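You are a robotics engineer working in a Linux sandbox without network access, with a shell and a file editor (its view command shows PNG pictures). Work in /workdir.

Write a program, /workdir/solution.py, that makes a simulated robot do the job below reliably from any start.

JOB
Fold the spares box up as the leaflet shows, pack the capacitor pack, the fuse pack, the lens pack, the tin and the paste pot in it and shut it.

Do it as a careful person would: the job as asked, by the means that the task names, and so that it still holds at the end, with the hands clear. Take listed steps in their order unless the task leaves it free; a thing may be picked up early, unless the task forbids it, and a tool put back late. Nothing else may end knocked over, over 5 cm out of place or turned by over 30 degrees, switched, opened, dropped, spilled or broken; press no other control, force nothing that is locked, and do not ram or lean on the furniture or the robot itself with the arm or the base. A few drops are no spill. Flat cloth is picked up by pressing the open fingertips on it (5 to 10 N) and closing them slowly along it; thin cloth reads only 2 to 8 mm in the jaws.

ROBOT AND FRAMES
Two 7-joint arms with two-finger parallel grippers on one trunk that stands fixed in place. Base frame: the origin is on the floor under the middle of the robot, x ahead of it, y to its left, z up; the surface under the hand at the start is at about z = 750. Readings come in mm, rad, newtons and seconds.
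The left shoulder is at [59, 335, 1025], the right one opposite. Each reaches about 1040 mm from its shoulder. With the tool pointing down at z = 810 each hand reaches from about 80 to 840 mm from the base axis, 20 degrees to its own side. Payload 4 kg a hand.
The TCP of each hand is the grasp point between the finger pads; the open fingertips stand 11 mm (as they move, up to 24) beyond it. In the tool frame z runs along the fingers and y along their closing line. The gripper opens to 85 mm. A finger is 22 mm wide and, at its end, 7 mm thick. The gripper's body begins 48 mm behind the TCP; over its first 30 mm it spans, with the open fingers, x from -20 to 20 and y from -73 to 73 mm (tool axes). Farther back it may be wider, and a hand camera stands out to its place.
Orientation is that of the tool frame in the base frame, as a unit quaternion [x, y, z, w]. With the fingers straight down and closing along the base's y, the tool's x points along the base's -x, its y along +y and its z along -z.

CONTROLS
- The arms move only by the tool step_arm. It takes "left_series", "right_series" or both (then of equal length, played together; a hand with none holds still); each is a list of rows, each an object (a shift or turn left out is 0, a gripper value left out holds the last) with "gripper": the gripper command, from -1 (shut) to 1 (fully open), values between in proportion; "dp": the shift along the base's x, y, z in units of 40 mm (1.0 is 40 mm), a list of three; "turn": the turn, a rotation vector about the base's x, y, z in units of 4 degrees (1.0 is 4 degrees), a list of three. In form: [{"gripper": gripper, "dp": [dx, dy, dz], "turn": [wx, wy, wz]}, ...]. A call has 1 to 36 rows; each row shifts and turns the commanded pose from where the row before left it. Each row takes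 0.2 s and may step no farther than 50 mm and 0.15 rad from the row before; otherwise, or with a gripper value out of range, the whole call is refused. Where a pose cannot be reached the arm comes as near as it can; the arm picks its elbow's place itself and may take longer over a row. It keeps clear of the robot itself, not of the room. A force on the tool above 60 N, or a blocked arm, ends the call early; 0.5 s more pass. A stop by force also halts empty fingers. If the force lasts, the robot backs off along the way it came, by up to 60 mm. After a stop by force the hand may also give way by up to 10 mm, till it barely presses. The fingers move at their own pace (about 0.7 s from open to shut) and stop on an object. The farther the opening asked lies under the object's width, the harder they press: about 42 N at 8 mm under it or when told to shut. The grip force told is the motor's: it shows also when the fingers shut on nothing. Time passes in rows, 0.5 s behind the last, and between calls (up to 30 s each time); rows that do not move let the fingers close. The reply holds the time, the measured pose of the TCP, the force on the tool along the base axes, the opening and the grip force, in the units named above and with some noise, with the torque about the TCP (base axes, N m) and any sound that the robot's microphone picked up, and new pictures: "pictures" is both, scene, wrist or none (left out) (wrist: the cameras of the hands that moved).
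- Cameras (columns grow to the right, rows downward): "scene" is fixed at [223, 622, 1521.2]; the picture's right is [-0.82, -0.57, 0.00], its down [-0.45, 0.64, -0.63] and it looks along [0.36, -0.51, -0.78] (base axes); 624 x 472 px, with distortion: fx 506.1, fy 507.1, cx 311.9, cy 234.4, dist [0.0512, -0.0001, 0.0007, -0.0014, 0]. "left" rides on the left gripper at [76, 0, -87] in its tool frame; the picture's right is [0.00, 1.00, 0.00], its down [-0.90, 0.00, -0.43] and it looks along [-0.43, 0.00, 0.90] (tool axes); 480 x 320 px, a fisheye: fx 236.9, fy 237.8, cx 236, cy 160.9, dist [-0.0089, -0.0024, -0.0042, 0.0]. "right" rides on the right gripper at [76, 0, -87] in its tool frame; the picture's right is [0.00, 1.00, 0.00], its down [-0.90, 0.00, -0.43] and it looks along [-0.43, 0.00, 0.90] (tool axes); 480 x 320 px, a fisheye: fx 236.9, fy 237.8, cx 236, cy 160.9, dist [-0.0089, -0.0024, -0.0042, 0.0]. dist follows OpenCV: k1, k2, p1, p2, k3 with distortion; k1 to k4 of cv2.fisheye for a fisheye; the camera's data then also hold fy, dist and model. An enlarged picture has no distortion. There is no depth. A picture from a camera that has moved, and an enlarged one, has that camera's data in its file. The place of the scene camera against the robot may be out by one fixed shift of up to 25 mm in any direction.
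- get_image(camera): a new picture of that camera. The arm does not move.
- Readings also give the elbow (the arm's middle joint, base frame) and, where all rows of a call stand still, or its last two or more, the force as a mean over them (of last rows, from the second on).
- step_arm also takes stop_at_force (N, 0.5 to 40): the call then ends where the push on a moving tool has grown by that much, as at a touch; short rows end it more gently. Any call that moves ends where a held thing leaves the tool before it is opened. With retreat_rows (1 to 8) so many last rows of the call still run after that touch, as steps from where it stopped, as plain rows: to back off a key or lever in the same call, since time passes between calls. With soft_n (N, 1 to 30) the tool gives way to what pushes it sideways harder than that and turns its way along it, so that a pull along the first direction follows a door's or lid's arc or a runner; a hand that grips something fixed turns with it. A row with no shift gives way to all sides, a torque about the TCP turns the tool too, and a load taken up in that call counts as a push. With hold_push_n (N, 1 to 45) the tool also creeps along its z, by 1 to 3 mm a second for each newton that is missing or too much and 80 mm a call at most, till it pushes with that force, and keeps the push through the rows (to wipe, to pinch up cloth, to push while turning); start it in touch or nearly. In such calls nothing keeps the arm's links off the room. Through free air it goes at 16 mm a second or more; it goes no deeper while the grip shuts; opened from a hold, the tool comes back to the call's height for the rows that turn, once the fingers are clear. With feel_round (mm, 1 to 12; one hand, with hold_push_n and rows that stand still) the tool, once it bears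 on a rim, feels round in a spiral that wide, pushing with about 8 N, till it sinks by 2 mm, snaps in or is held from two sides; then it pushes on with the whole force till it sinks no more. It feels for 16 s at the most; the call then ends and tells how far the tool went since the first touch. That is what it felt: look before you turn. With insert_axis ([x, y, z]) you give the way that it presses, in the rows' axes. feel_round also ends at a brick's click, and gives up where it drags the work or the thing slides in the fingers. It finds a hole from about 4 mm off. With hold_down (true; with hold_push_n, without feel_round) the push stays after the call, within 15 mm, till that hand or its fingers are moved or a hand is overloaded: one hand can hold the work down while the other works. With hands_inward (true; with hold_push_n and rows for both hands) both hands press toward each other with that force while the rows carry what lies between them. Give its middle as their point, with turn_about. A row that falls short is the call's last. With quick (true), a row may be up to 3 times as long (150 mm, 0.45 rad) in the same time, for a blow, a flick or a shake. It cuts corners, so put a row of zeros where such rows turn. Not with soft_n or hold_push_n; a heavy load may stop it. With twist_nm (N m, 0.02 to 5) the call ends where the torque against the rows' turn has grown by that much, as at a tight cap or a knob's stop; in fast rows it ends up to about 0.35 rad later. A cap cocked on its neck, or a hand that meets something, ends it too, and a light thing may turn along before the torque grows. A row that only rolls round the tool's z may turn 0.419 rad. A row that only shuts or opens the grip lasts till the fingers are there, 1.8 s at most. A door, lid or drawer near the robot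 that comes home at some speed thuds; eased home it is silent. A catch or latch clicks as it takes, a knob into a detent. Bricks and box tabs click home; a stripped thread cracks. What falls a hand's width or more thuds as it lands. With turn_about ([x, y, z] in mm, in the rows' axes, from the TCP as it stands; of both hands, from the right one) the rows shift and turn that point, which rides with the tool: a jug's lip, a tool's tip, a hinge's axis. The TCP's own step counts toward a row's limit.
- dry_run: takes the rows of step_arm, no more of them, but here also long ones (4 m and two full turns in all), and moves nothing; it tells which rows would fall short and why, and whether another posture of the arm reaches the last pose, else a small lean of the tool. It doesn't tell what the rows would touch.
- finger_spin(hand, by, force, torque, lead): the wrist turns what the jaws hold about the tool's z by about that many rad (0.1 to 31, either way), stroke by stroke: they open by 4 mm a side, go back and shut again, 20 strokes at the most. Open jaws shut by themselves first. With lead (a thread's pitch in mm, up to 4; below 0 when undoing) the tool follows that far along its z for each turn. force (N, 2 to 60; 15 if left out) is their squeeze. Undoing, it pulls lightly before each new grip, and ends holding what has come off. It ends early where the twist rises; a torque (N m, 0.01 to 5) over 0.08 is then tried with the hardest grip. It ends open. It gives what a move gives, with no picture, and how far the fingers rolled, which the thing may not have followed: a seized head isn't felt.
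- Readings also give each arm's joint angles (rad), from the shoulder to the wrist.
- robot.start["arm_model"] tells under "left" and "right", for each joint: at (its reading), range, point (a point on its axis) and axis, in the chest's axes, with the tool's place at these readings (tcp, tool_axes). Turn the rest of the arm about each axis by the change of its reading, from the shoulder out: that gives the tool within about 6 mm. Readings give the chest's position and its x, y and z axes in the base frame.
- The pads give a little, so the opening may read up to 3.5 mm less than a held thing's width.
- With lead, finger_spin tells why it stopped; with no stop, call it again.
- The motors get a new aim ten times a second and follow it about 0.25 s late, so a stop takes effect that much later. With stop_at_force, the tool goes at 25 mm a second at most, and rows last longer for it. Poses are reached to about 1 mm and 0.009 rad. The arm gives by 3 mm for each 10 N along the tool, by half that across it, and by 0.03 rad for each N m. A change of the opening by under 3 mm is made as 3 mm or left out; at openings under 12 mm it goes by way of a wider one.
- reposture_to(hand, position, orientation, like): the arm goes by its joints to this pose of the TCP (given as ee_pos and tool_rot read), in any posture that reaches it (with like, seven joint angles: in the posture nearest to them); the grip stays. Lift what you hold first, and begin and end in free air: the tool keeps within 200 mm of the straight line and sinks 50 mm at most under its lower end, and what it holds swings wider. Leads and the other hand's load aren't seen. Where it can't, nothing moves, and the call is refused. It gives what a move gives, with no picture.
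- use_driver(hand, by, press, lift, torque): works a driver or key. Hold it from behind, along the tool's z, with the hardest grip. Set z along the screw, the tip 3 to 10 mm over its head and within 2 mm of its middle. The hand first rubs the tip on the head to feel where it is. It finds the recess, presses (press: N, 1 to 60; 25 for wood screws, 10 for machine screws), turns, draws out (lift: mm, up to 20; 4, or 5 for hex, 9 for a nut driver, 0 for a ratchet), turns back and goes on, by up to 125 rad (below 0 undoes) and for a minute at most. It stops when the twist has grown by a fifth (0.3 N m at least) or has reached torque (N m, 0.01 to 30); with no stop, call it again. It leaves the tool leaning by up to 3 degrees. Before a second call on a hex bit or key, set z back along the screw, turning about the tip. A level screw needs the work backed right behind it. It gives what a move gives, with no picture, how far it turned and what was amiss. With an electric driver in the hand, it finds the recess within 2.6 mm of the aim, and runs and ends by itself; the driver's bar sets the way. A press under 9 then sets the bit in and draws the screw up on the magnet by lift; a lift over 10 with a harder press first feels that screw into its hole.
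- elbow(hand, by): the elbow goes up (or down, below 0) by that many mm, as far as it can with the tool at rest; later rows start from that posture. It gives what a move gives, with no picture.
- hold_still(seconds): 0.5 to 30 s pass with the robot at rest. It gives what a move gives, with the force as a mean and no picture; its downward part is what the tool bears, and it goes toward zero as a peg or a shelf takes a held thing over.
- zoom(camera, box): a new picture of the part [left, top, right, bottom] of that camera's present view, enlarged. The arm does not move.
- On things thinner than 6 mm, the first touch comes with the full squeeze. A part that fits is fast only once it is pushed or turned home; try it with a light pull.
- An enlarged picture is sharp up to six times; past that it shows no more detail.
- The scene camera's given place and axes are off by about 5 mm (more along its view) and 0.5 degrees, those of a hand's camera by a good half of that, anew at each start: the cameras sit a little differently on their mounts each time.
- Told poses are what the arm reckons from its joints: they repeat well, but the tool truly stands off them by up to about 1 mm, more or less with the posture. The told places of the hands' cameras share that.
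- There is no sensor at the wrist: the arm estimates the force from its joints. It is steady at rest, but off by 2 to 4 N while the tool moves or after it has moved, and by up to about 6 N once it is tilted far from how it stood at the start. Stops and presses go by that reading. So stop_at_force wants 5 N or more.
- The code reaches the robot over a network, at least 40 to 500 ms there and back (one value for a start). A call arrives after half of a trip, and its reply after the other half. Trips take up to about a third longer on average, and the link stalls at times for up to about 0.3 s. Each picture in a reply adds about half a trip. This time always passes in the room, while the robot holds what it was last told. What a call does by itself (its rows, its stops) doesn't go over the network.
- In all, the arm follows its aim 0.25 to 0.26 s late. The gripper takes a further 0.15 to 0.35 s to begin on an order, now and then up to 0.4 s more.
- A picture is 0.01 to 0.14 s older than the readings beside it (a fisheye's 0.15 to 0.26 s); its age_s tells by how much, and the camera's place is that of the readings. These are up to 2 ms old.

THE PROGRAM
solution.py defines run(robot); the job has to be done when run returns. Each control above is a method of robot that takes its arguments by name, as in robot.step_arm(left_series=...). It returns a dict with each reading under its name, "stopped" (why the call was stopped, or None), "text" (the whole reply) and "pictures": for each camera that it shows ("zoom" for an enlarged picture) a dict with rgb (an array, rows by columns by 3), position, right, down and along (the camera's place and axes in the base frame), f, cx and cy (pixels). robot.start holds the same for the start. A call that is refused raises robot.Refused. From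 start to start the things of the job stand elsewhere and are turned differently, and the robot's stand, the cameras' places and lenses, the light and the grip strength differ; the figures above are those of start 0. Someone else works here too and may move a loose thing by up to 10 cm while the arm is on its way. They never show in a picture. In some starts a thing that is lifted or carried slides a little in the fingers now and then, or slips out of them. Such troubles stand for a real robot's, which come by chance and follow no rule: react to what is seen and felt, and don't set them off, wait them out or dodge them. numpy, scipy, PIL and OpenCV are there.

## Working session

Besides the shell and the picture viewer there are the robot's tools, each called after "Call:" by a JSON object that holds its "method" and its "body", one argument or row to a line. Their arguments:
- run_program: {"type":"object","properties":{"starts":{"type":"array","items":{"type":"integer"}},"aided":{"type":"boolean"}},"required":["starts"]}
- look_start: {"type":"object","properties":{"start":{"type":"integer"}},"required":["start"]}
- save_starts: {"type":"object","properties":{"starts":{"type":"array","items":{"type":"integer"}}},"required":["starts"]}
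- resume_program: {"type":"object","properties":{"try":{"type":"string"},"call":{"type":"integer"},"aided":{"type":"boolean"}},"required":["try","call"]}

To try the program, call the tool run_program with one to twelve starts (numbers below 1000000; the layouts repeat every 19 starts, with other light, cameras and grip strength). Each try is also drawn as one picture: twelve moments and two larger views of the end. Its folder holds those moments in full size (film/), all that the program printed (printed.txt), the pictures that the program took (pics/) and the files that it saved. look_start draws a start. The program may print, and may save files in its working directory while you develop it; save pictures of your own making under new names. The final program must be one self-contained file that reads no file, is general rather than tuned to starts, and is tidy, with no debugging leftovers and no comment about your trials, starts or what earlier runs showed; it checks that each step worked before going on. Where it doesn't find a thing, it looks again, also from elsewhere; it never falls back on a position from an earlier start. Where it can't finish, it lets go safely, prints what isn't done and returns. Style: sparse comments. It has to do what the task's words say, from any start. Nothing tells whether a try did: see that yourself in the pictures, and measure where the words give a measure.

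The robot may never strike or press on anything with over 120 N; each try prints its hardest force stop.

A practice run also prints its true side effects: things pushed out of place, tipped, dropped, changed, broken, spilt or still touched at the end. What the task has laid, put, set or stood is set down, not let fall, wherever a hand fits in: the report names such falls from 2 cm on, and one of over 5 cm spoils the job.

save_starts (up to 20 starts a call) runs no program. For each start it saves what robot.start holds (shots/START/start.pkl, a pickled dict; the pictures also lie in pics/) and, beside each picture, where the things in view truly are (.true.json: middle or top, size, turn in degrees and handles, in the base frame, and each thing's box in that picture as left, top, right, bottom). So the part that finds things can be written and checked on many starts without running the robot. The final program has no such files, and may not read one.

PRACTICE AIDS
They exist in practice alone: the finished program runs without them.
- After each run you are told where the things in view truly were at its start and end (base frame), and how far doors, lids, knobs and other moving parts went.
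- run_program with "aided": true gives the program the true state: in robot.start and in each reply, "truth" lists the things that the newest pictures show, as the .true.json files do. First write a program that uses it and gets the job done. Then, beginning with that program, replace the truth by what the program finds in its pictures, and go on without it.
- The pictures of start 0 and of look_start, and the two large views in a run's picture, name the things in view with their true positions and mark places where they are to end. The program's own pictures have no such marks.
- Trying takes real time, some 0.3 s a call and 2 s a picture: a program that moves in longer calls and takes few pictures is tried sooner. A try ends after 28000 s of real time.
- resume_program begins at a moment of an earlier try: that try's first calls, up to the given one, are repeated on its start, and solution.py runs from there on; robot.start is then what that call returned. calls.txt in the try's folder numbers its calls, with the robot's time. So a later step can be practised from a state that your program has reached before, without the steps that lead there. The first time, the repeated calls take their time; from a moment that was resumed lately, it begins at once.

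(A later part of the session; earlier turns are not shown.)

```bash
cd /workdir && cat src/job.py
```

```text
# ---------------------------------------------------------------- the job

FLAT = {'front wall': 0, 'wall top': 0, 'inner wall': 0}
PRIED = {'front wall': 32, 'wall top': 0, 'inner wall': 0}
CURLED = {'front wall': 52, 'wall top': 57, 'inner wall': 32}
LOCKED = {'front wall': 90, 'wall top': 80, 'inner wall': 100}
SHUT = {'back wall': 88, 'lid': 92, 'flap': 86}
HOLD_FROM_BACK = on_edge((-20, 27, THICK), 95, 95, 28)
HOLD_IN_MIDDLE = on_edge((15, -20, THICK), 95, 95, 28)
HOLD_FROM_FRONT = on_edge((0, 35, THICK), 0, -90, 15)
HOLD_WALL_TOP = pose((0, -64.5, 48.5), 0, (0, -12))
VIEW, WATCH = pose((20, -120, 120)), pose((0, 260, 190))
ATTEMPTS = 4


class Folding(Bench):
    def angle(self, name):
        return self.angles.get(name, 0)

    def raised_sides(self):
        return [side for side in (-1, 1) if self.angle(('side', side)) > 70]

    def plan_side(self):
        """The side, hand and poses with the widest margins of reach, of room and between the hands."""
        options = []
        for side, hand, camera, y in itertools.product({-1, 1} - set(self.raised_sides()), HANDS, (0, 180), (-20, 20)):
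            flap = Flap((side * BASE_X, y), 90 - 90 * side, WALL, camera)
            way = [self.frame.place(s) for s in (flap.at(WALL + 6, 0), flap.pushing(151, 15), flap.at(10, 100))]
            own = min(2 * self.room.free[cells_of(way[0])] + 30, *(self.comfort(hand, s) for s in way))
            for away in range(-180, 180, 20):
                hold = on_edge((-30 * side, -1.25 * y, THICK), away, away, 25)
                held = self.frame.place(hold)
                margins = [own, self.comfort(OTHER[hand], held), *(2 * clearance({hand: s, OTHER[hand]: held}) for s in way)]
                options.append((min(margins) + 0.1 * np.mean(margins), side, hand, flap, hold))
        return max(options, key=lambda option: option[0])[1:]

    def raise_side(self, count):
        if len(self.raised_sides()) >= count:
            return
        side, hand, flap, hold = self.plan_side()
        self.hold(OTHER[hand], hold, flap.at(WALL + 6, 0))
        ears = ('front ear', side), ('back ear', side)
        self.doubts = [[{('side', side): a, ears[0]: 0, ears[1]: 0} for a in range(0, 95, 10)], *[sweep(ear, -63, 14) for ear in ears]]
        self.break_crease(hand, flap)
        # Card springs back by two fifths, so the side is folded well over and kept there for a while.
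        over, aim = 151, 154
        self.go(hand, *[flap.pushing(a, 6) for a in np.linspace(12, 130, 13)], flap.pushing(140, 9), flap.pushing(aim, 15), speed=9)
        for _ in range(2):
            u, z = flap.finger(self.tip(hand))
            short = over - 2.6 - bearing((u, z - THICK / 2))
            if abs(short) > 1:
                aim += np.clip(1.4 * short, -8, 8)
                self.go(hand, flap.pushing(aim, 15))
        self.arms.wait(6)
        self.ease_off(hand, flap, over)
        self.angles.update({('side', side): 94, ears[0]: -40, ears[1]: -40})
        self.locate(hand)
        if side not in self.raised_sides():
            raise Trouble('the side did not stay up')

    def slide_to_site(self, slack=15):
        """Takes the box by a side and slides it to where both hands can work on it."""
        site = best_site(self.room)
        for _ in range(3):
            if distance_between(self.frame, site) < slack:
                return
            self.release()
            way = [self.frame, *slide_way(self.room, self.frame, site)]
            options = []
            for side, hand, camera in itertools.product(self.raised_sides(), HANDS, (-90, 90)):
                grip = pose((side * BASE_X, 0, 20), camera)
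                poses = [unwind(hand, frame.place(grip)) for frame in way]
                margins = np.minimum.accumulate([self.comfort(hand, b) if abs(b[3] - a[3]) < 90 else -1 for a, b in zip(poses[:1] + poses, poses)])
                options.append((int(np.sum(margins > 0)), margins[-1], hand, grip))
            count, _, hand, grip = max(options, key=lambda option: option[:2])
            if count < 2:
                raise Trouble('the box cannot be slid')
            self.park(OTHER[hand])
            self.approach({hand: moved(grip, opening=30)})
            self.go(hand, moved(grip, opening=30), speed=15)
            if not 0.8 < self.arms.grip(hand, 0) < 8:
                raise Trouble('the side is not in the jaws')
            self.arms.go(hand, *[frame.place(moved(grip, 1.5 * UP)) for frame in [self.frame, *way[1:count]]], speed=15, spin=4)
            self.frame = way[count - 1]
            self.go(hand, grip)
            self.arms.grip(hand, 30)
            self.go(hand, moved(grip, 100 * UP, 30), moved(grip, 100 * UP), speed=25)
            self.locate(hand)

    def fold_ear(self, side, end):
        name = ('front ear' if end < 0 else 'back ear', side)
        hand = RIGHT if end < 0 else LEFT
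        if self.angle(name) > 65:
            return
        start = self.angle(name) - 12
        ready = ear_pose(side, end, start, 7, 6)
        if end < 0:
            self.hold(LEFT, HOLD_FROM_BACK, ready)
        else:
            self.hold(RIGHT, HOLD_WALL_TOP, ready, 25)
        self.doubts = [sweep(name, -56, 112)]
        self.go(hand, ready, speed=25)
        # The finger rises where the ear's tip passes the slot, so that friction keeps the tip from dropping in.
        self.go(hand, *[ear_pose(side, end, a, np.interp(a, (55, 118, 145), (7, 17, 9))) for a in np.linspace(start, 155, 18)], speed=12)
        back = [ear_pose(side, end, a, np.interp(a, (85, 130), (14, 9))) for a in np.linspace(155, 65, 6)]
        self.go(hand, *back, at_height(back[-1], 75), pose((side * 120 - 45, end * 96, 100)), speed=25)
        self.angles.update({name: 83, ('side', side): 86 if end < 0 else 90})
        self.locate(hand)
        if self.angle(name) < 65:
            raise Trouble('the ear did not stay in')

    def lift_front(self):
        if self.angle('front wall') > 14:
            return
        self.hold(LEFT, HOLD_IN_MIDDLE, pose((-113, -154, 0)), 40)
        self.doubts = [sweep('front wall', 0, 56)]
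        swung = self.pry(RIGHT, (-96.2, -154), 80, 17)
        self.go(RIGHT, moved(swung(80), (-25, 0, 0)), pose((-115, -130, 100)), pose((-20, -195, 110)), speed=35)
        self.angles.update(PRIED)
        self.locate(RIGHT)
        if self.angle('front wall') < 14:
            raise Trouble('the front wall did not come up')

    def curl_front(self):
        """Squares the sides, stands the front wall against them and breaks its two upper creases over the ears."""
        if self.angle('wall top') > 30:
            return
        self.lift_front()
        self.hold(LEFT, HOLD_FROM_BACK, pose((-122, -45, 32)))
        self.doubts = [[FLAT, PRIED, CURLED]]
        for side in (-1, 1):
            self.travel({RIGHT: pose((side * 122, -45, 32))})
            self.go(RIGHT, pose((side * 110.5, -45, 32)), speed=4)
            self.go(RIGHT, pose((side * 120, -45, 32)))
            self.angles['side', side] = 91

        def behind(a, below=10):
            return across(-BASE_Y - 6 - 93.5 * cos(a) - THICK / 2 * sin(a), THICK / 2 + 93.5 * sin(a) - below)

        start = np.clip(self.angle('front wall') - 14, 6, 25)
        self.travel({RIGHT: moved(behind(start), (0, -12, 0))})
        self.go(RIGHT, *map(behind, np.linspace(start, 56, 6)), behind(64, 12), behind(72, 15), behind(80, 18), across(-80, 76), speed=10)
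        curl = (-68, 76), (-58, 73), (-49, 62), (-46, 47), (-48, 36), (-50, 29), (-54, 24), (-54, 19), (-55, 14)
        self.go(RIGHT, *[across(*point) for point in curl], speed=6)
        self.arms.wait(2)
        self.go(RIGHT, across(-44, 30), across(-40, 70), across(-50, 100), speed=15)
        self.go(RIGHT, VIEW)
        self.angles.update({**CURLED, ('front ear', -1): 88, ('front ear', 1): 88})
        self.locate(RIGHT)
        if self.angle('wall top') < 30:
            raise Trouble('the front wall did not curl over')

    def lock_front(self):
        """One finger stands the front wall up while the other rolls the inner wall down; a pinch takes the tabs to their slots."""
        if self.angle('front wall') > 80:
            return
        self.hold(LEFT, HOLD_FROM_BACK, VIEW)
        self.doubts = [[LOCKED, CURLED]]
        # Leaning toward its own shoulder, the hand keeps the elbow from swinging out.
        fingers = partial(jaws, askew=bearing(self.frame.local(SHOULDER[RIGHT]) + [0, BASE_Y, 0]) + 90)
        self.go(RIGHT, fingers((-135, 75), (-72, 105)), fingers((-135, 62), (-78, 112)), fingers((-114, 30), (-58, 85)))
        self.go(RIGHT, fingers((-69, 32), (-28, 72)), speed=10)
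        self.go(RIGHT, fingers((-69, 24), (-34, 56)), speed=5, spin=5)
        self.go(RIGHT, fingers((-69, 19), (-35, 44)), fingers((-69, 18), (-38, 33)), fingers((-70, 24), (-43, 24)), speed=3, spin=5)
        self.go(RIGHT, across(-57, 21, 36), across(-57, 7, 36), speed=6)
        self.go(RIGHT, across(-60, 7, 26), across(-64, 7, 16), speed=1.5)
        self.go(RIGHT, *[across(-68, 7)] * 6)
        pinched = self.arms.opening(RIGHT)
        self.arms.grip(RIGHT, pinched + 20)
        self.go(RIGHT, across(-68, 100, pinched + 20), VIEW)
        self.angles.update(LOCKED if pinched < 13 else CURLED)
        self.locate(RIGHT)
        if self.angle('front wall') < 80:
            raise Trouble('the tabs are not in their slots')

    def seat_tabs(self):
        """Presses on the inner rim of the front wall till both tabs have clicked home."""
        self.lock_front()
        self.hold(RIGHT, HOLD_WALL_TOP, pose((-140, 110, 0)), 25)
        self.doubts = [[LOCKED, CURLED]]
        for x in (-56, 56, 0):
            if self.arms.clicks < 2:
                self.release()
                self.press(RIGHT, moved(HOLD_WALL_TOP, (x, 2, 0)), 38)
        if not self.arms.clicks:
            raise Trouble('the tabs did not click home')
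        self.doubts = []

    def lift_back(self):
        if self.angle('back wall') > 20:
            return
        self.hold(RIGHT, HOLD_FROM_FRONT, pose((-108, 258, 0)))
        self.doubts = [sweep('back wall', 0, 56)]
        swung = self.pry(LEFT, (-91.5, 258), 93, 13)
        self.go(LEFT, *map(swung, np.linspace(85, 42, 6)), speed=25)
        self.go(LEFT, moved(swung(42), (-25, 0, 0)), moved(swung(42), (-25, 0, 60)))
        self.angles.update({'back wall': 38, 'lid': 6, ('back ear', -1): 87, ('back ear', 1): 87})
        self.locate(LEFT)
        if self.angle('back wall') < 20:
            raise Trouble('the back wall did not come up')

    @staticmethod
    def inside_lid(angle):
        return on_edge((0, BASE_Y + 80 * cos(angle) - THICK / 2 * sin(angle), 80 * sin(angle) + THICK / 2 * (1 + cos(angle))), -20, -90, 27)

    def pin_lid(self):
        """Presses the lid flat on the table, which tips the box back."""
        self.release()
        rest = self.angle('back wall') + self.angle('lid')
        self.approach({RIGHT: self.inside_lid(rest + 15), LEFT: pose((-170, 215, 150))}, 100)
        self.go(RIGHT, self.inside_lid(rest + 15))
        self.go(RIGHT, *map(self.inside_lid, np.linspace(rest + 10, 7, 7)), speed=10)
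        self.press(RIGHT, self.inside_lid(0), 35)
        self.angles.update({'base': rest - 8, 'back wall': rest - 8, 'lid': 0})
        self.doubts = [[{'base': a, 'back wall': a} for a in range(0, 50, 5)]]
        self.locate(LEFT)

    def note_lid_free(self):
        if self.angles.pop('base', None) is not None:
            self.angles.update({'back wall': 26, 'lid': 7})
            self.doubts = [sweep('back wall', 0, 56), *[doubt for doubt in self.doubts if 'base' not in doubt[0]]]

    def unpin_lid(self):
        self.travel({LEFT: WATCH})
        self.go(RIGHT, *map(self.inside_lid, np.linspace(0, 60, 9)), speed=8)
        self.holder = None
        self.go(RIGHT, pose((20, 20, 150)))
        self.note_lid_free()

    def fold_tuck(self, name):
        """Folds a wing or, last of all, the flap of the lid."""
        _, crease, out, _ = PANELS[name]
        flap = Flap(crease, out, TUCK - 0.5, out % 180)
        over, seconds, rest = (105, 0, 50) if name == 'flap' else (160, 5, 92)
        if self.angle(name) > 0.6 * rest:
            return
        if 'base' not in self.angles:
            self.pin_lid()
        self.approach({LEFT: flap.at(TUCK + 6, 0)})
        self.doubts = [sweep(name, 0, 119)]
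        self.break_crease(LEFT, flap)
        self.go(LEFT, *[flap.pushing(a, 4) for a in np.linspace(12, over, over // 9)], speed=9)
        if seconds:
            self.arms.wait(seconds)
        self.ease_off(LEFT, flap, over)
        self.angles[name] = rest
        if name == 'flap':
            self.unpin_lid()
        self.locate(*([LEFT] if self.holder else HANDS))
        if self.angle(name) < 0.6 * rest:
            raise Trouble('it did not stay folded')

    def is_shut(self):
        return self.angle('back wall') + self.angle('lid') > 174

    def shut_lid(self):
        if self.is_shut():
            return
        end = carry(placements(WORLD, self.angles)['lid'], np.array([0, LID_END, 0]))
        start = np.clip(bearing((end[1] - BASE_Y, end[2] - TABLE)) - 11, 7, 80)
        guard = from_front(-67.8, 51, 30)
        self.approach({RIGHT: guard, LEFT: moved(under_lid(start), (0, 50, 40))}, 110)
        self.doubts = [[{'back wall': min(a, 88) - 7 * (a < 95), 'lid': max(a - 88, 7)} for a in range(12, 181, 7)]]
        self.go(RIGHT, moved(guard, (0, -5, 9)))
        self.holder = RIGHT
        self.go(RIGHT, moved(guard, (0, 3, -5.5)), speed=4)
        self.go(LEFT, moved(under_lid(start), (0, 30, 20)), under_lid(start))
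        self.go(LEFT, *map(under_lid, np.linspace(start + 5, 89, 10)), speed=20)
        self.go(LEFT, on_lid(85, 110), on_lid(77, 95), on_lid(68, 80), on_lid(60, 65), on_lid(52, 55), speed=12)
        self.go(LEFT, on_lid(45, 48, -1), on_lid(37, 40, -1.5), on_lid(30, 32, -2), on_lid(28, 17, -3), speed=6)
        self.shift(LEFT, -6 * UP, speed=4)
        self.holder = LEFT
        self.go(RIGHT, moved(guard, (0, -6, 8)), from_front(-100, 70, 30), from_front(-100, 115), moved(on_flap(28, 48), 8 * UP))
        tuck = (28, 48), (26, 48), (26, 50, 2), (26, 60, 3), (26, 75, 3), (25, 90, 3), (25, 104, 3), (20, 104, 3), (17, 104, 3), (14, 104, 3), (10, 100, 3)
        self.go(RIGHT, *[on_flap(*stage) for stage in tuck], speed=4)
        self.shift(RIGHT, (0, -12, 1), speed=6)
        self.go(RIGHT, from_front(-70, 85), from_front(-42, 82), speed=20)
        self.go(RIGHT, from_front(-43, 60), from_front(-44, 44), speed=4, stop_at_force=20)
        self.arms.wait(3)
        self.go(LEFT, on_lid(28, 17, 8), pose((0, 150, 140), 90))
        self.holder = None
        self.go(RIGHT, from_front(-44, 65), pose((0, -60, 140), 90))
        self.angles.update(SHUT)
        self.locate(*HANDS)
        if not self.is_shut():
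            raise Trouble('the lid did not stay shut')


# ---------------------------------------------------------------- packing

LOOKOUTS = [pose((500, y, TABLE + 170), camera) for y, camera in ((-330, 90), (-150, 90), (30, 90), (-20, -60), (-180, -70), (-330, -90))]
LOW_CARRY, HIGH_CARRY = 38, 57  # heights of a carried thing's underside: over the other things, and over the box's wall


class Job(Folding):
    def __init__(self, robot):
        super().__init__(robot)
        self.places = {}

    def notice(self, views):
        for name in THINGS:
            score, place = max((spot(view, name) for view in views), key=lambda found: found[0])
            if score > 0.42:
                self.places[name] = place

    def seek(self, name):
        for index in range(0, len(LOOKOUTS), 2):
            if name not in self.places:
                views = []
                for lookout in LOOKOUTS[index:index + 2]:
                    self.arms.travel({RIGHT: lookout}, 150)
                    views += self.look(RIGHT)
                self.notice(views)
        if name not in self.places:
            raise Trouble(f'the {name} is not to be seen')

    def is_packed(self, name):
        return name in self.places and np.abs(self.frame.local(self.places[name].origin)[:2] - THINGS[name][1]).max() < 12

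    def plan_grip(self, name):
        """The pose across the thing's width with most room for the fingers and the arm, and its lean toward the camera."""
        place, width = self.places[name], THINGS[name][0][0]
        options = []
        for turn, lean in itertools.product(range(0, 360, 15 if is_round(name) else 180), (0, -12, 12, -24, 24)):
            camera = place.yaw + turn
            grip = pose(place.world(14 * UP), camera, lean * heading(camera), width + 22)
            fingers = Frame(*grip[:2], camera).world([(x, side * (width / 2 + y), 0) for x in (-11, 11) for y in (10, 22) for side in (-1, 1)])
            walls = np.abs((np.abs(self.frame.local(fingers)[:, :2]) - (BASE_X, 68)).max(axis=1)) - 6
            room = np.min([walls, *[outside(other, at.local(fingers) @ [1, 1j, 0]) for other, at in self.places.items() if other != name]])
            margins = min(room, 10) + min(ease(RIGHT, grip), 20) + 0.2 * min(self.comfort(RIGHT, grip), 20)
            options.append((margins - 0.4 * abs(lean) - 0.02 * abs(wrap(camera - self.arms.goal[RIGHT][3])), grip, lean))
        return max(options, key=lambda option: option[0])[1:]

    def hover_over(self, name):
        """Brings the right hand over the thing, following it if it has been moved."""
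        for _ in range(4):
            self.seek(name)
            grip, _ = self.plan_grip(name)
            self.arms.travel({RIGHT: moved(at_height(grip, TABLE + HOVER), -20 * heading(grip[3]))}, 100)
            before = self.places.pop(name)
            self.notice(self.look(RIGHT))
            self.arms.true_up(RIGHT)
            if name in self.places and np.linalg.norm(self.places[name].origin - before.origin) < 20:
                return
        raise Trouble(f'the {name} is not where it was seen')

    def set_down(self, target, opening):
        self.arms.go(RIGHT, moved(target, 28 * UP), speed=20)
        self.arms.go(RIGHT, moved(target, -6 * UP), speed=4, stop_at_force=8)
        if self.arms.measured(RIGHT)[2] > target[2] + 15:
            raise Trouble('something lies in the way')
        self.arms.grip(RIGHT, opening)
        self.arms.go(RIGHT, at_height(self.arms.goal[RIGHT], TABLE + 95), speed=25)

    def carry_in(self, name, lean):
        (width, _, _), (x, y), _ = THINGS[name]
        taken = self.arms.goal[RIGHT]
        hang = taken[2] - TABLE - UNDER_THINGS

        def held(y, underside):
            return pose((x, y, underside + hang), 90, (0, lean))

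        low = LOW_CARRY if self.frame.local(taken[:3])[1] < -120 else HIGH_CARRY
        self.arms.go(RIGHT, at_height(taken, TABLE + low + hang), self.frame.place(held(-125, low)), speed=25)
        self.locate(*HANDS)
        if self.arms.opening(RIGHT) < width - 10:
            raise Trouble(f'the {name} slipped out')
        self.go(RIGHT, held(-125, low), held(-115, HIGH_CARRY), held(y, HIGH_CARRY), speed=25)
        self.set_down(self.frame.place(held(y, THICK)), width + 10)

    def pack(self, name):
        if self.is_packed(name):
            return
        self.travel({LEFT: WATCH}, 150)
        self.hover_over(name)
        if self.is_packed(name):
            return
        grip, lean = self.plan_grip(name)
        width = THINGS[name][0][0]
        del self.places[name]
        self.arms.travel({RIGHT: moved(grip, 26 * UP)}, HOVER)
        if self.arms.go(RIGHT, grip, speed=5, stop_at_force=10):
            raise Trouble(f'a finger came down on something beside the {name}')
        if self.arms.grip(RIGHT, 0) < width - 10:
            raise Trouble(f'the {name} is not in the jaws')
        taken = self.arms.goal[RIGHT]
        try:
            self.carry_in(name, lean)
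        except Trouble:
            if self.arms.goal[RIGHT][6] == 0 and self.arms.opening(RIGHT) >= width - 10:
                self.arms.travel({RIGHT: moved(taken, 28 * UP)}, HOVER)
                self.set_down(taken, grip[6])
            raise
        self.shift(RIGHT, (0, -25, 0))
        self.notice(self.look(RIGHT))
        if not self.is_packed(name):
            raise Trouble(f'the {name} is not in its place')

    def check_packing(self):
        self.travel({LEFT: WATCH, RIGHT: pose((0, -35, 120), 90, opening=85)}, 120)
        self.locate(*HANDS)
        self.places.clear()
        self.notice(self.look(RIGHT))
        for name in THINGS:
            self.pack(name)

    def steps(self):
        yield 'finding the box', self.find_box
        yield 'raising the sides', partial(self.raise_side, 1)
        yield 'raising the sides', self.slide_to_site
        yield 'raising the sides', partial(self.raise_side, 2)
        for side in (1, -1):
            yield 'folding the front ears in', partial(self.fold_ear, side, -1)
        yield 'raising the front wall', self.lift_front
        yield 'rolling the front wall over', self.curl_front
        yield 'putting the tabs in their slots', self.lock_front
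        yield 'putting the tabs in their slots', self.seat_tabs
        for side in (-1, 1):
            yield 'folding the back ears in', partial(self.fold_ear, side, 1)
        yield 'raising the back wall', self.lift_back
        for name in (('wing', -1), ('wing', 1), 'flap'):
            yield 'folding the wings and the flap', partial(self.fold_tuck, name)
        for name in THINGS:
            yield f'packing the {name}', partial(self.pack, name)
        yield 'checking the packing', self.check_packing
        yield 'shutting the lid', self.shut_lid

    def recover(self):
        self.let_go()
        self.note_lid_free()
        self.find_box()
        if self.raised_sides() and self.angle('lid') < 45:
            self.slide_to_site(45)

    def persist(self, step):
        for attempt in range(ATTEMPTS):
            try:
                if attempt:
                    self.recover()
                return step()
            except Trouble:
                if attempt == ATTEMPTS - 1:
                    raise


def run(robot):
    job = Job(robot)
    steps = list(job.steps())
    for index, (_, step) in enumerate(steps):
        try:
            job.persist(step)
        except Trouble as trouble:
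            print(f'Stopped: {trouble}. Not done:', ', '.join(dict.fromkeys(name for name, _ in steps[index:])))
            break
    job.let_go()
```

```bash
cd /workdir && cat src/core.py
```

```text
import itertools
import re
from contextlib import suppress
from functools import partial

import cv2
import numpy as np
from scipy.signal import fftconvolve
from scipy.spatial.transform import Rotation

LEFT, RIGHT = 'left', 'right'
HANDS = (LEFT, RIGHT)
OTHER = {LEFT: RIGHT, RIGHT: LEFT}
MIRROR = {LEFT: 1, RIGHT: -1}
TABLE = 750.0
UP = np.array([0.0, 0.0, 1.0])
DOWN = Rotation.from_quat([1, 0, 0, 0])
SHOULDER = {LEFT: np.array([59.0, 335.0, 1025.0]), RIGHT: np.array([59.0, -335.0, 1025.0])}
UPPER_ARM, FOREARM, WRIST_TO_TCP = 420.8, 314.4, 309.5
FINGER = 11.0  # half the width of a finger
GIVE = 0.6  # mm that a fingertip yields sideways for each newton


class Trouble(Exception):
    pass


def sin(a):
    return np.sin(np.radians(a))


def cos(a):
    return np.cos(np.radians(a))


def heading(a):
    return np.array([cos(a), sin(a), 0.0])


def bearing(v):
    return np.degrees(np.arctan2(v[1], v[0]))


def wrap(a):
    return (a + 180) % 360 - 180


def turn_z(a):
    return Rotation.from_euler('z', a, degrees=True)


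class Frame:
    """A frame lying on the table."""

    def __init__(self, x, y, yaw):
        self.origin = np.array([x, y, TABLE], float)
        self.yaw = float(yaw)
        self.axes = turn_z(yaw).as_matrix()

    def world(self, q):
        return self.origin + np.asarray(q, float) @ self.axes.T

    def local(self, p):
        return (np.asarray(p, float) - self.origin) @ self.axes

    def place(self, s):
        return np.array([*self.world(s[:3]), s[3] + self.yaw, *(self.axes[:2, :2] @ s[4:6]), s[6]])


WORLD = Frame(0, 0, 0)

# A hand pose is [fingertip x, y, z, bearing of its camera, lean of the hand along x, y, opening].


def tip_length(opening):
    return np.sqrt(57.5 ** 2 - (opening / 2 - 5.5) ** 2) - 33


def rotation_of(s):
    return Rotation.from_rotvec(np.radians([-s[5], s[4], 0])) * turn_z(s[3]) * DOWN


def tcp_of(s):
    return s[:3] - rotation_of(s).apply([0, 0, tip_length(s[6])])


def pose(point, camera=0, lean=(0, 0), opening=0.0):
    return np.array([*point, camera, lean[0], lean[1], opening], float)


def pose_of(point, rot, opening, near=0):
    up = -rot.apply(UP)
    lean = heading(bearing(up)) * np.degrees(np.arctan2(np.hypot(up[0], up[1]), up[2]))
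    upright = Rotation.from_rotvec(np.radians([lean[1], -lean[0], 0])) * rot
    return pose(point, near + wrap(bearing(upright.apply([1, 0, 0])) - near), lean, opening)


def on_edge(point, camera, toward, lean, upper=False):
    """Shut fingers leaning toward a bearing, with the lower or the upper edge of their end at the point."""
    half = FINGER * abs(cos(camera - toward)) + 4 * abs(sin(camera - toward))
    offset = half * (cos(lean) * heading(toward) - sin(lean) * UP)
    return pose(point + (offset if upper else -offset), camera, lean * heading(toward))


def moved(s, shift=(0, 0, 0), opening=None):
    s = s.copy()
    s[:3] += shift
    if opening is not None:
        s[6] = opening
    return s


def at_height(s, z):
    return moved(s, (z - s[2]) * UP)


def wrist_of(s):
    return tcp_of(s) - rotation_of(s).apply([0, 0, WRIST_TO_TCP])


def unwind(hand, s):
    """The same pose, its camera bearing counted on the turn that the wrist can make."""
    s = s.copy()
    radial = bearing(wrist_of(s) - SHOULDER[hand])
    s[3] = radial + wrap(s[3] - radial)
    return s


def rows_between(a, b, speed, spin):
    turn = abs(b[3] - a[3]) + np.linalg.norm(b[4:6] - a[4:6])
    return max(1, int(np.ceil(max(np.linalg.norm(tcp_of(b) - tcp_of(a)) / speed, turn / spin) - 1e-6)))


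def posture(hand, s):
    """Joint angles in degrees and the elbow's place, with the elbow straight up."""
    d = wrist_of(s) - SHOULDER[hand]
    span = np.clip(np.linalg.norm(d), 120, UPPER_ARM + FOREARM - 0.1)
    bend = np.degrees(np.arccos((span ** 2 - UPPER_ARM ** 2 - FOREARM ** 2) / (2 * UPPER_ARM * FOREARM)))
    tilt = np.degrees(np.arctan2(np.hypot(d[0], d[1]), d[2]) - np.arctan2(FOREARM * sin(bend), UPPER_ARM + FOREARM * cos(bend)))
    forearm = Rotation.from_euler('ZY', [bearing(d), tilt + bend], degrees=True)
    wrist = (forearm.inv() * rotation_of(s) * turn_z(180)).as_euler('ZYZ', degrees=True)
    elbow = SHOULDER[hand] + UPPER_ARM * (heading(bearing(d)) * sin(tilt) + UP * cos(tilt))
    return np.array([-bearing(d), tilt, 0, bend, *wrist]) * MIRROR[hand] ** np.arange(1, 8), elbow


# Balls round a finger: how far out from the tool's axis, how much farther for each mm of opening, how far behind the tip, radius.
FINGER_BALLS = np.array([(4, 0.5, 6, 14), (4, 0.5, 22, 14), (12, 0.5, 40, 20), (22, 0.5, 58, 22), (32, 0.35, 76, 23), (38, 0.1, 95, 23)])
BODY_BALLS = np.array([(80, 0, 129, 35), (50, 0, 140, 28)] + [(0, 0, back, 46) for back in range(130, 340, 40)], float)


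def balls(hand, s):
    """Centres and radii of balls that cover the hand and its arm."""
    fingers = [(0, side * (out + gain * s[6]), back, radius) for out, gain, back, radius in FINGER_BALLS for side in (-1, 1)]
    body = BODY_BALLS + [0, 0, tip_length(s[6]) - tip_length(0), 0]
    own = np.vstack([fingers, body])
    elbow, wrist = posture(hand, s)[1], wrist_of(s)
    arm = [wrist + t * (elbow - wrist) for t in np.linspace(0.17, 1, 6)] + [elbow + t * (SHOULDER[hand] - elbow) for t in (0.2, 0.4, 0.6)]
    return np.vstack([s[:3] + rotation_of(s).apply(own[:, :3] * [1, 1, -1]), arm]), np.concatenate([own[:, 3], [52] * len(arm)])


def clearance(poses):
    (a, ra), (b, rb) = (balls(h, poses[h]) for h in HANDS)
    return (np.linalg.norm(a[:, None] - b, axis=2) - ra[:, None] - rb).min()


def narrowest(ways):
    """The least clearance while both hands go through their lists of poses."""
    stages = np.array([ways[h] for h in HANDS]).transpose(1, 0, 2)
    return min(clearance(dict(zip(HANDS, a + t * (b - a)))) for a, b in zip(stages, stages[1:])
               for t in np.linspace(0, 1, 2 + int(np.abs(b - a).max() / 30)))


def ease(hand, s):
    """About how many mm a pose lies inside what the arm can do."""
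    span = np.linalg.norm(wrist_of(s) - SHOULDER[hand])
    return min(700 - span, span - 260, 3 * (170 - abs(posture(hand, s)[0][6])), np.hypot(s[0], s[1]) - 270)


PARKED = {LEFT: pose((380, 490, TABLE + 250)), RIGHT: pose((380, -360, TABLE + 250))}


class Arms:
    def __init__(self, robot):
        self.robot = robot
        self.settled = True
        self.reading = robot.start
        self.clicks = 0
        self.goal = {}
        for hand in HANDS:
            s = self.measured(hand, 0)
            roll = np.degrees(self.reading[hand + '_joint angles'][6])
            self.goal[hand] = self.measured(hand, bearing(wrist_of(s) - SHOULDER[hand]) - MIRROR[hand] * roll)

    def take(self, reply):
        if 'left_ee_pos' in reply:
            self.reading = reply
            self.clicks += ''.join(re.findall(r'heard:.*', reply['text'])).count('click')
        return reply

    def measured(self, hand, near=None):
        near = self.goal[hand][3] if near is None else near
        rot = Rotation.from_quat(self.reading[hand + '_tool_rot'])
        opening = float(np.clip(self.opening(hand), 0, 85))
        return pose_of(self.reading[hand + '_ee_pos'] + rot.apply(UP * tip_length(opening)), rot, opening, near)

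    def opening(self, hand):
        return self.reading[hand + '_grip_width']

    def force(self, hand):
        return np.array(self.reading[hand + '_contact_force'], float)

    def resync(self, hand):
        s = self.measured(hand)
        tcp = tcp_of(s)
        s[6] = self.goal[hand][6]
        self.goal[hand] = moved(s, tcp - tcp_of(s))

    def true_up(self, hand):
        """For a hand at rest in free air: a stop may have left it somewhere else than it was sent."""
        if np.linalg.norm(tcp_of(self.goal[hand]) - self.reading[hand + '_ee_pos']) > 2:
            self.resync(hand)

    def raise_elbow(self, hand):
        if np.linalg.norm(posture(hand, self.goal[hand])[1] - self.reading[hand + '_elbow']) > 55:
            with suppress(self.robot.Refused):
                self.take(self.robot.elbow(hand=hand, by=300))
                self.settled = False

    def unflip(self, hand):
        """A wrist that has passed through its straight pose may be bent the other way round, and is then soon at its limits."""
        roll, bend = np.degrees(self.reading[hand + '_joint angles'][4:6])
        if abs(roll) > 100 and bend < -25:
            s = at_height(self.goal[hand], max(self.goal[hand][2], TABLE + 230))
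            self.go(hand, s)
            s = unwind(hand, pose(s[:3], s[3], 30 * heading(bearing(SHOULDER[hand] - s[:3])), s[6]))
            with suppress(self.robot.Refused):
                self.take(self.robot.reposture_to(hand=hand, position=list(tcp_of(s)), orientation=list(rotation_of(s).as_quat()),
                                                  like=list(np.radians(posture(hand, s)[0]))))
                self.goal[hand] = s
                self.true_up(hand)

    def move(self, ways, speed=40, spin=7.5, **options):
        """Takes each hand through its list of poses, at that many mm and degrees a row; tells whether a touch ended it."""
        count = max(len(way) for way in ways.values())
        ways = {h: [unwind(h, s) for s in way + way[-1:] * (count - len(way))] for h, way in ways.items()}
        done = misses = 0
        while True:
            paths, progress = {h: [self.goal[h]] for h in ways}, [done]
            while progress[-1] < count and len(progress) <= 36:
                left = max(rows_between(paths[h][-1], ways[h][progress[-1]], speed, spin) for h in ways)
                for h, path in paths.items():
                    path.append(path[-1] + (ways[h][progress[-1]] - path[-1]) / left)
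                progress.append(progress[-1] + (left == 1))
            series = {h + '_series': self.rows(path) for h, path in paths.items()}
            reply = self.take(self.robot.step_arm(**series, **options))
            self.settled = False
            short = {h: int(row) for h, row in re.findall(r'(left|right) hand out of reach[^\n]*?row (\d+)', reply['text'])}
            slip = [int(row) - 1 for row in re.findall(r'stopped in row (\d+)[^\n]*?left the tool', reply['text'])]
            last = min([*short.values(), *slip, len(progress) - 1])
            done, misses = progress[last], misses + bool(short or slip)
            self.goal.update({h: path[last] for h, path in paths.items()})
            resting = {h: [self.goal[h]] for h in HANDS if h not in ways}
            for h in HANDS if reply['stopped'] else short:
                self.resync(h)
            if slip and resting:
                self.move(resting)  # a stop also slackens a hand that presses
            if misses > 3:
                raise Trouble('a pose is out of reach')
            stopped = reply['stopped'] and not slip
            if stopped and 'stop_at_force' not in options:
                raise Trouble(reply['stopped'])
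            if stopped or done == count:
                return stopped

    @staticmethod
    def rows(path):
        rows = []
        for a, b in zip(path, path[1:]):
            rows.append({'dp': list(np.round((tcp_of(b) - tcp_of(a)) / 40, 7)),
                         'turn': list(np.round((rotation_of(b) * rotation_of(a).inv()).as_rotvec(degrees=True) / 4, 7)),
                         'gripper': float(np.clip(b[6] / 42.5 - 1, -1, 1))})
        return rows

    def go(self, hand, *way, **options):
        return self.move({hand: list(way)}, **options)

    def grip(self, hand, opening):
        """Moves the fingers alone and returns the opening that they reach."""
        s = self.goal[hand]
        self.go(hand, moved(s, tcp_of(s) - tcp_of(moved(s, opening=opening)), opening))
        return self.opening(hand)

    def travel(self, targets, height):
        """Up, across and down; a hand that would be in the other's way waits at its parking place."""
        def aloft(hand, s):
            return unwind(hand, at_height(s, max(s[2], TABLE + height)))

        for hand in targets:
            self.unflip(hand)
        best = (-np.inf, None)
        for detour in ((), (LEFT,), (RIGHT,), HANDS):
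            ways = {}
            for h, target in targets.items():
                start, end = aloft(h, self.goal[h]), aloft(h, target)
                middle = [PARKED[h]] * 2 if h in detour else [start, end]
                ways[h] = [start, *middle, end]
            gap = min(10, narrowest({h: ways.get(h, [self.goal[h]] * 4) for h in HANDS}))
            if gap > best[0] + 2:
                best = (gap, ways)
        self.move({h: [*way, targets[h]] for h, way in best[1].items()})
        for hand in targets:
            self.raise_elbow(hand)

    def wait(self, seconds):
        self.settled = True
        return self.take(self.robot.hold_still(seconds=seconds))

    def look(self, hand):
        if not self.settled:
            self.wait(0.5)
        picture = self.take(self.robot.get_image(camera=hand))['pictures'][hand]
        return picture, {h: self.measured(h) for h in HANDS}
```

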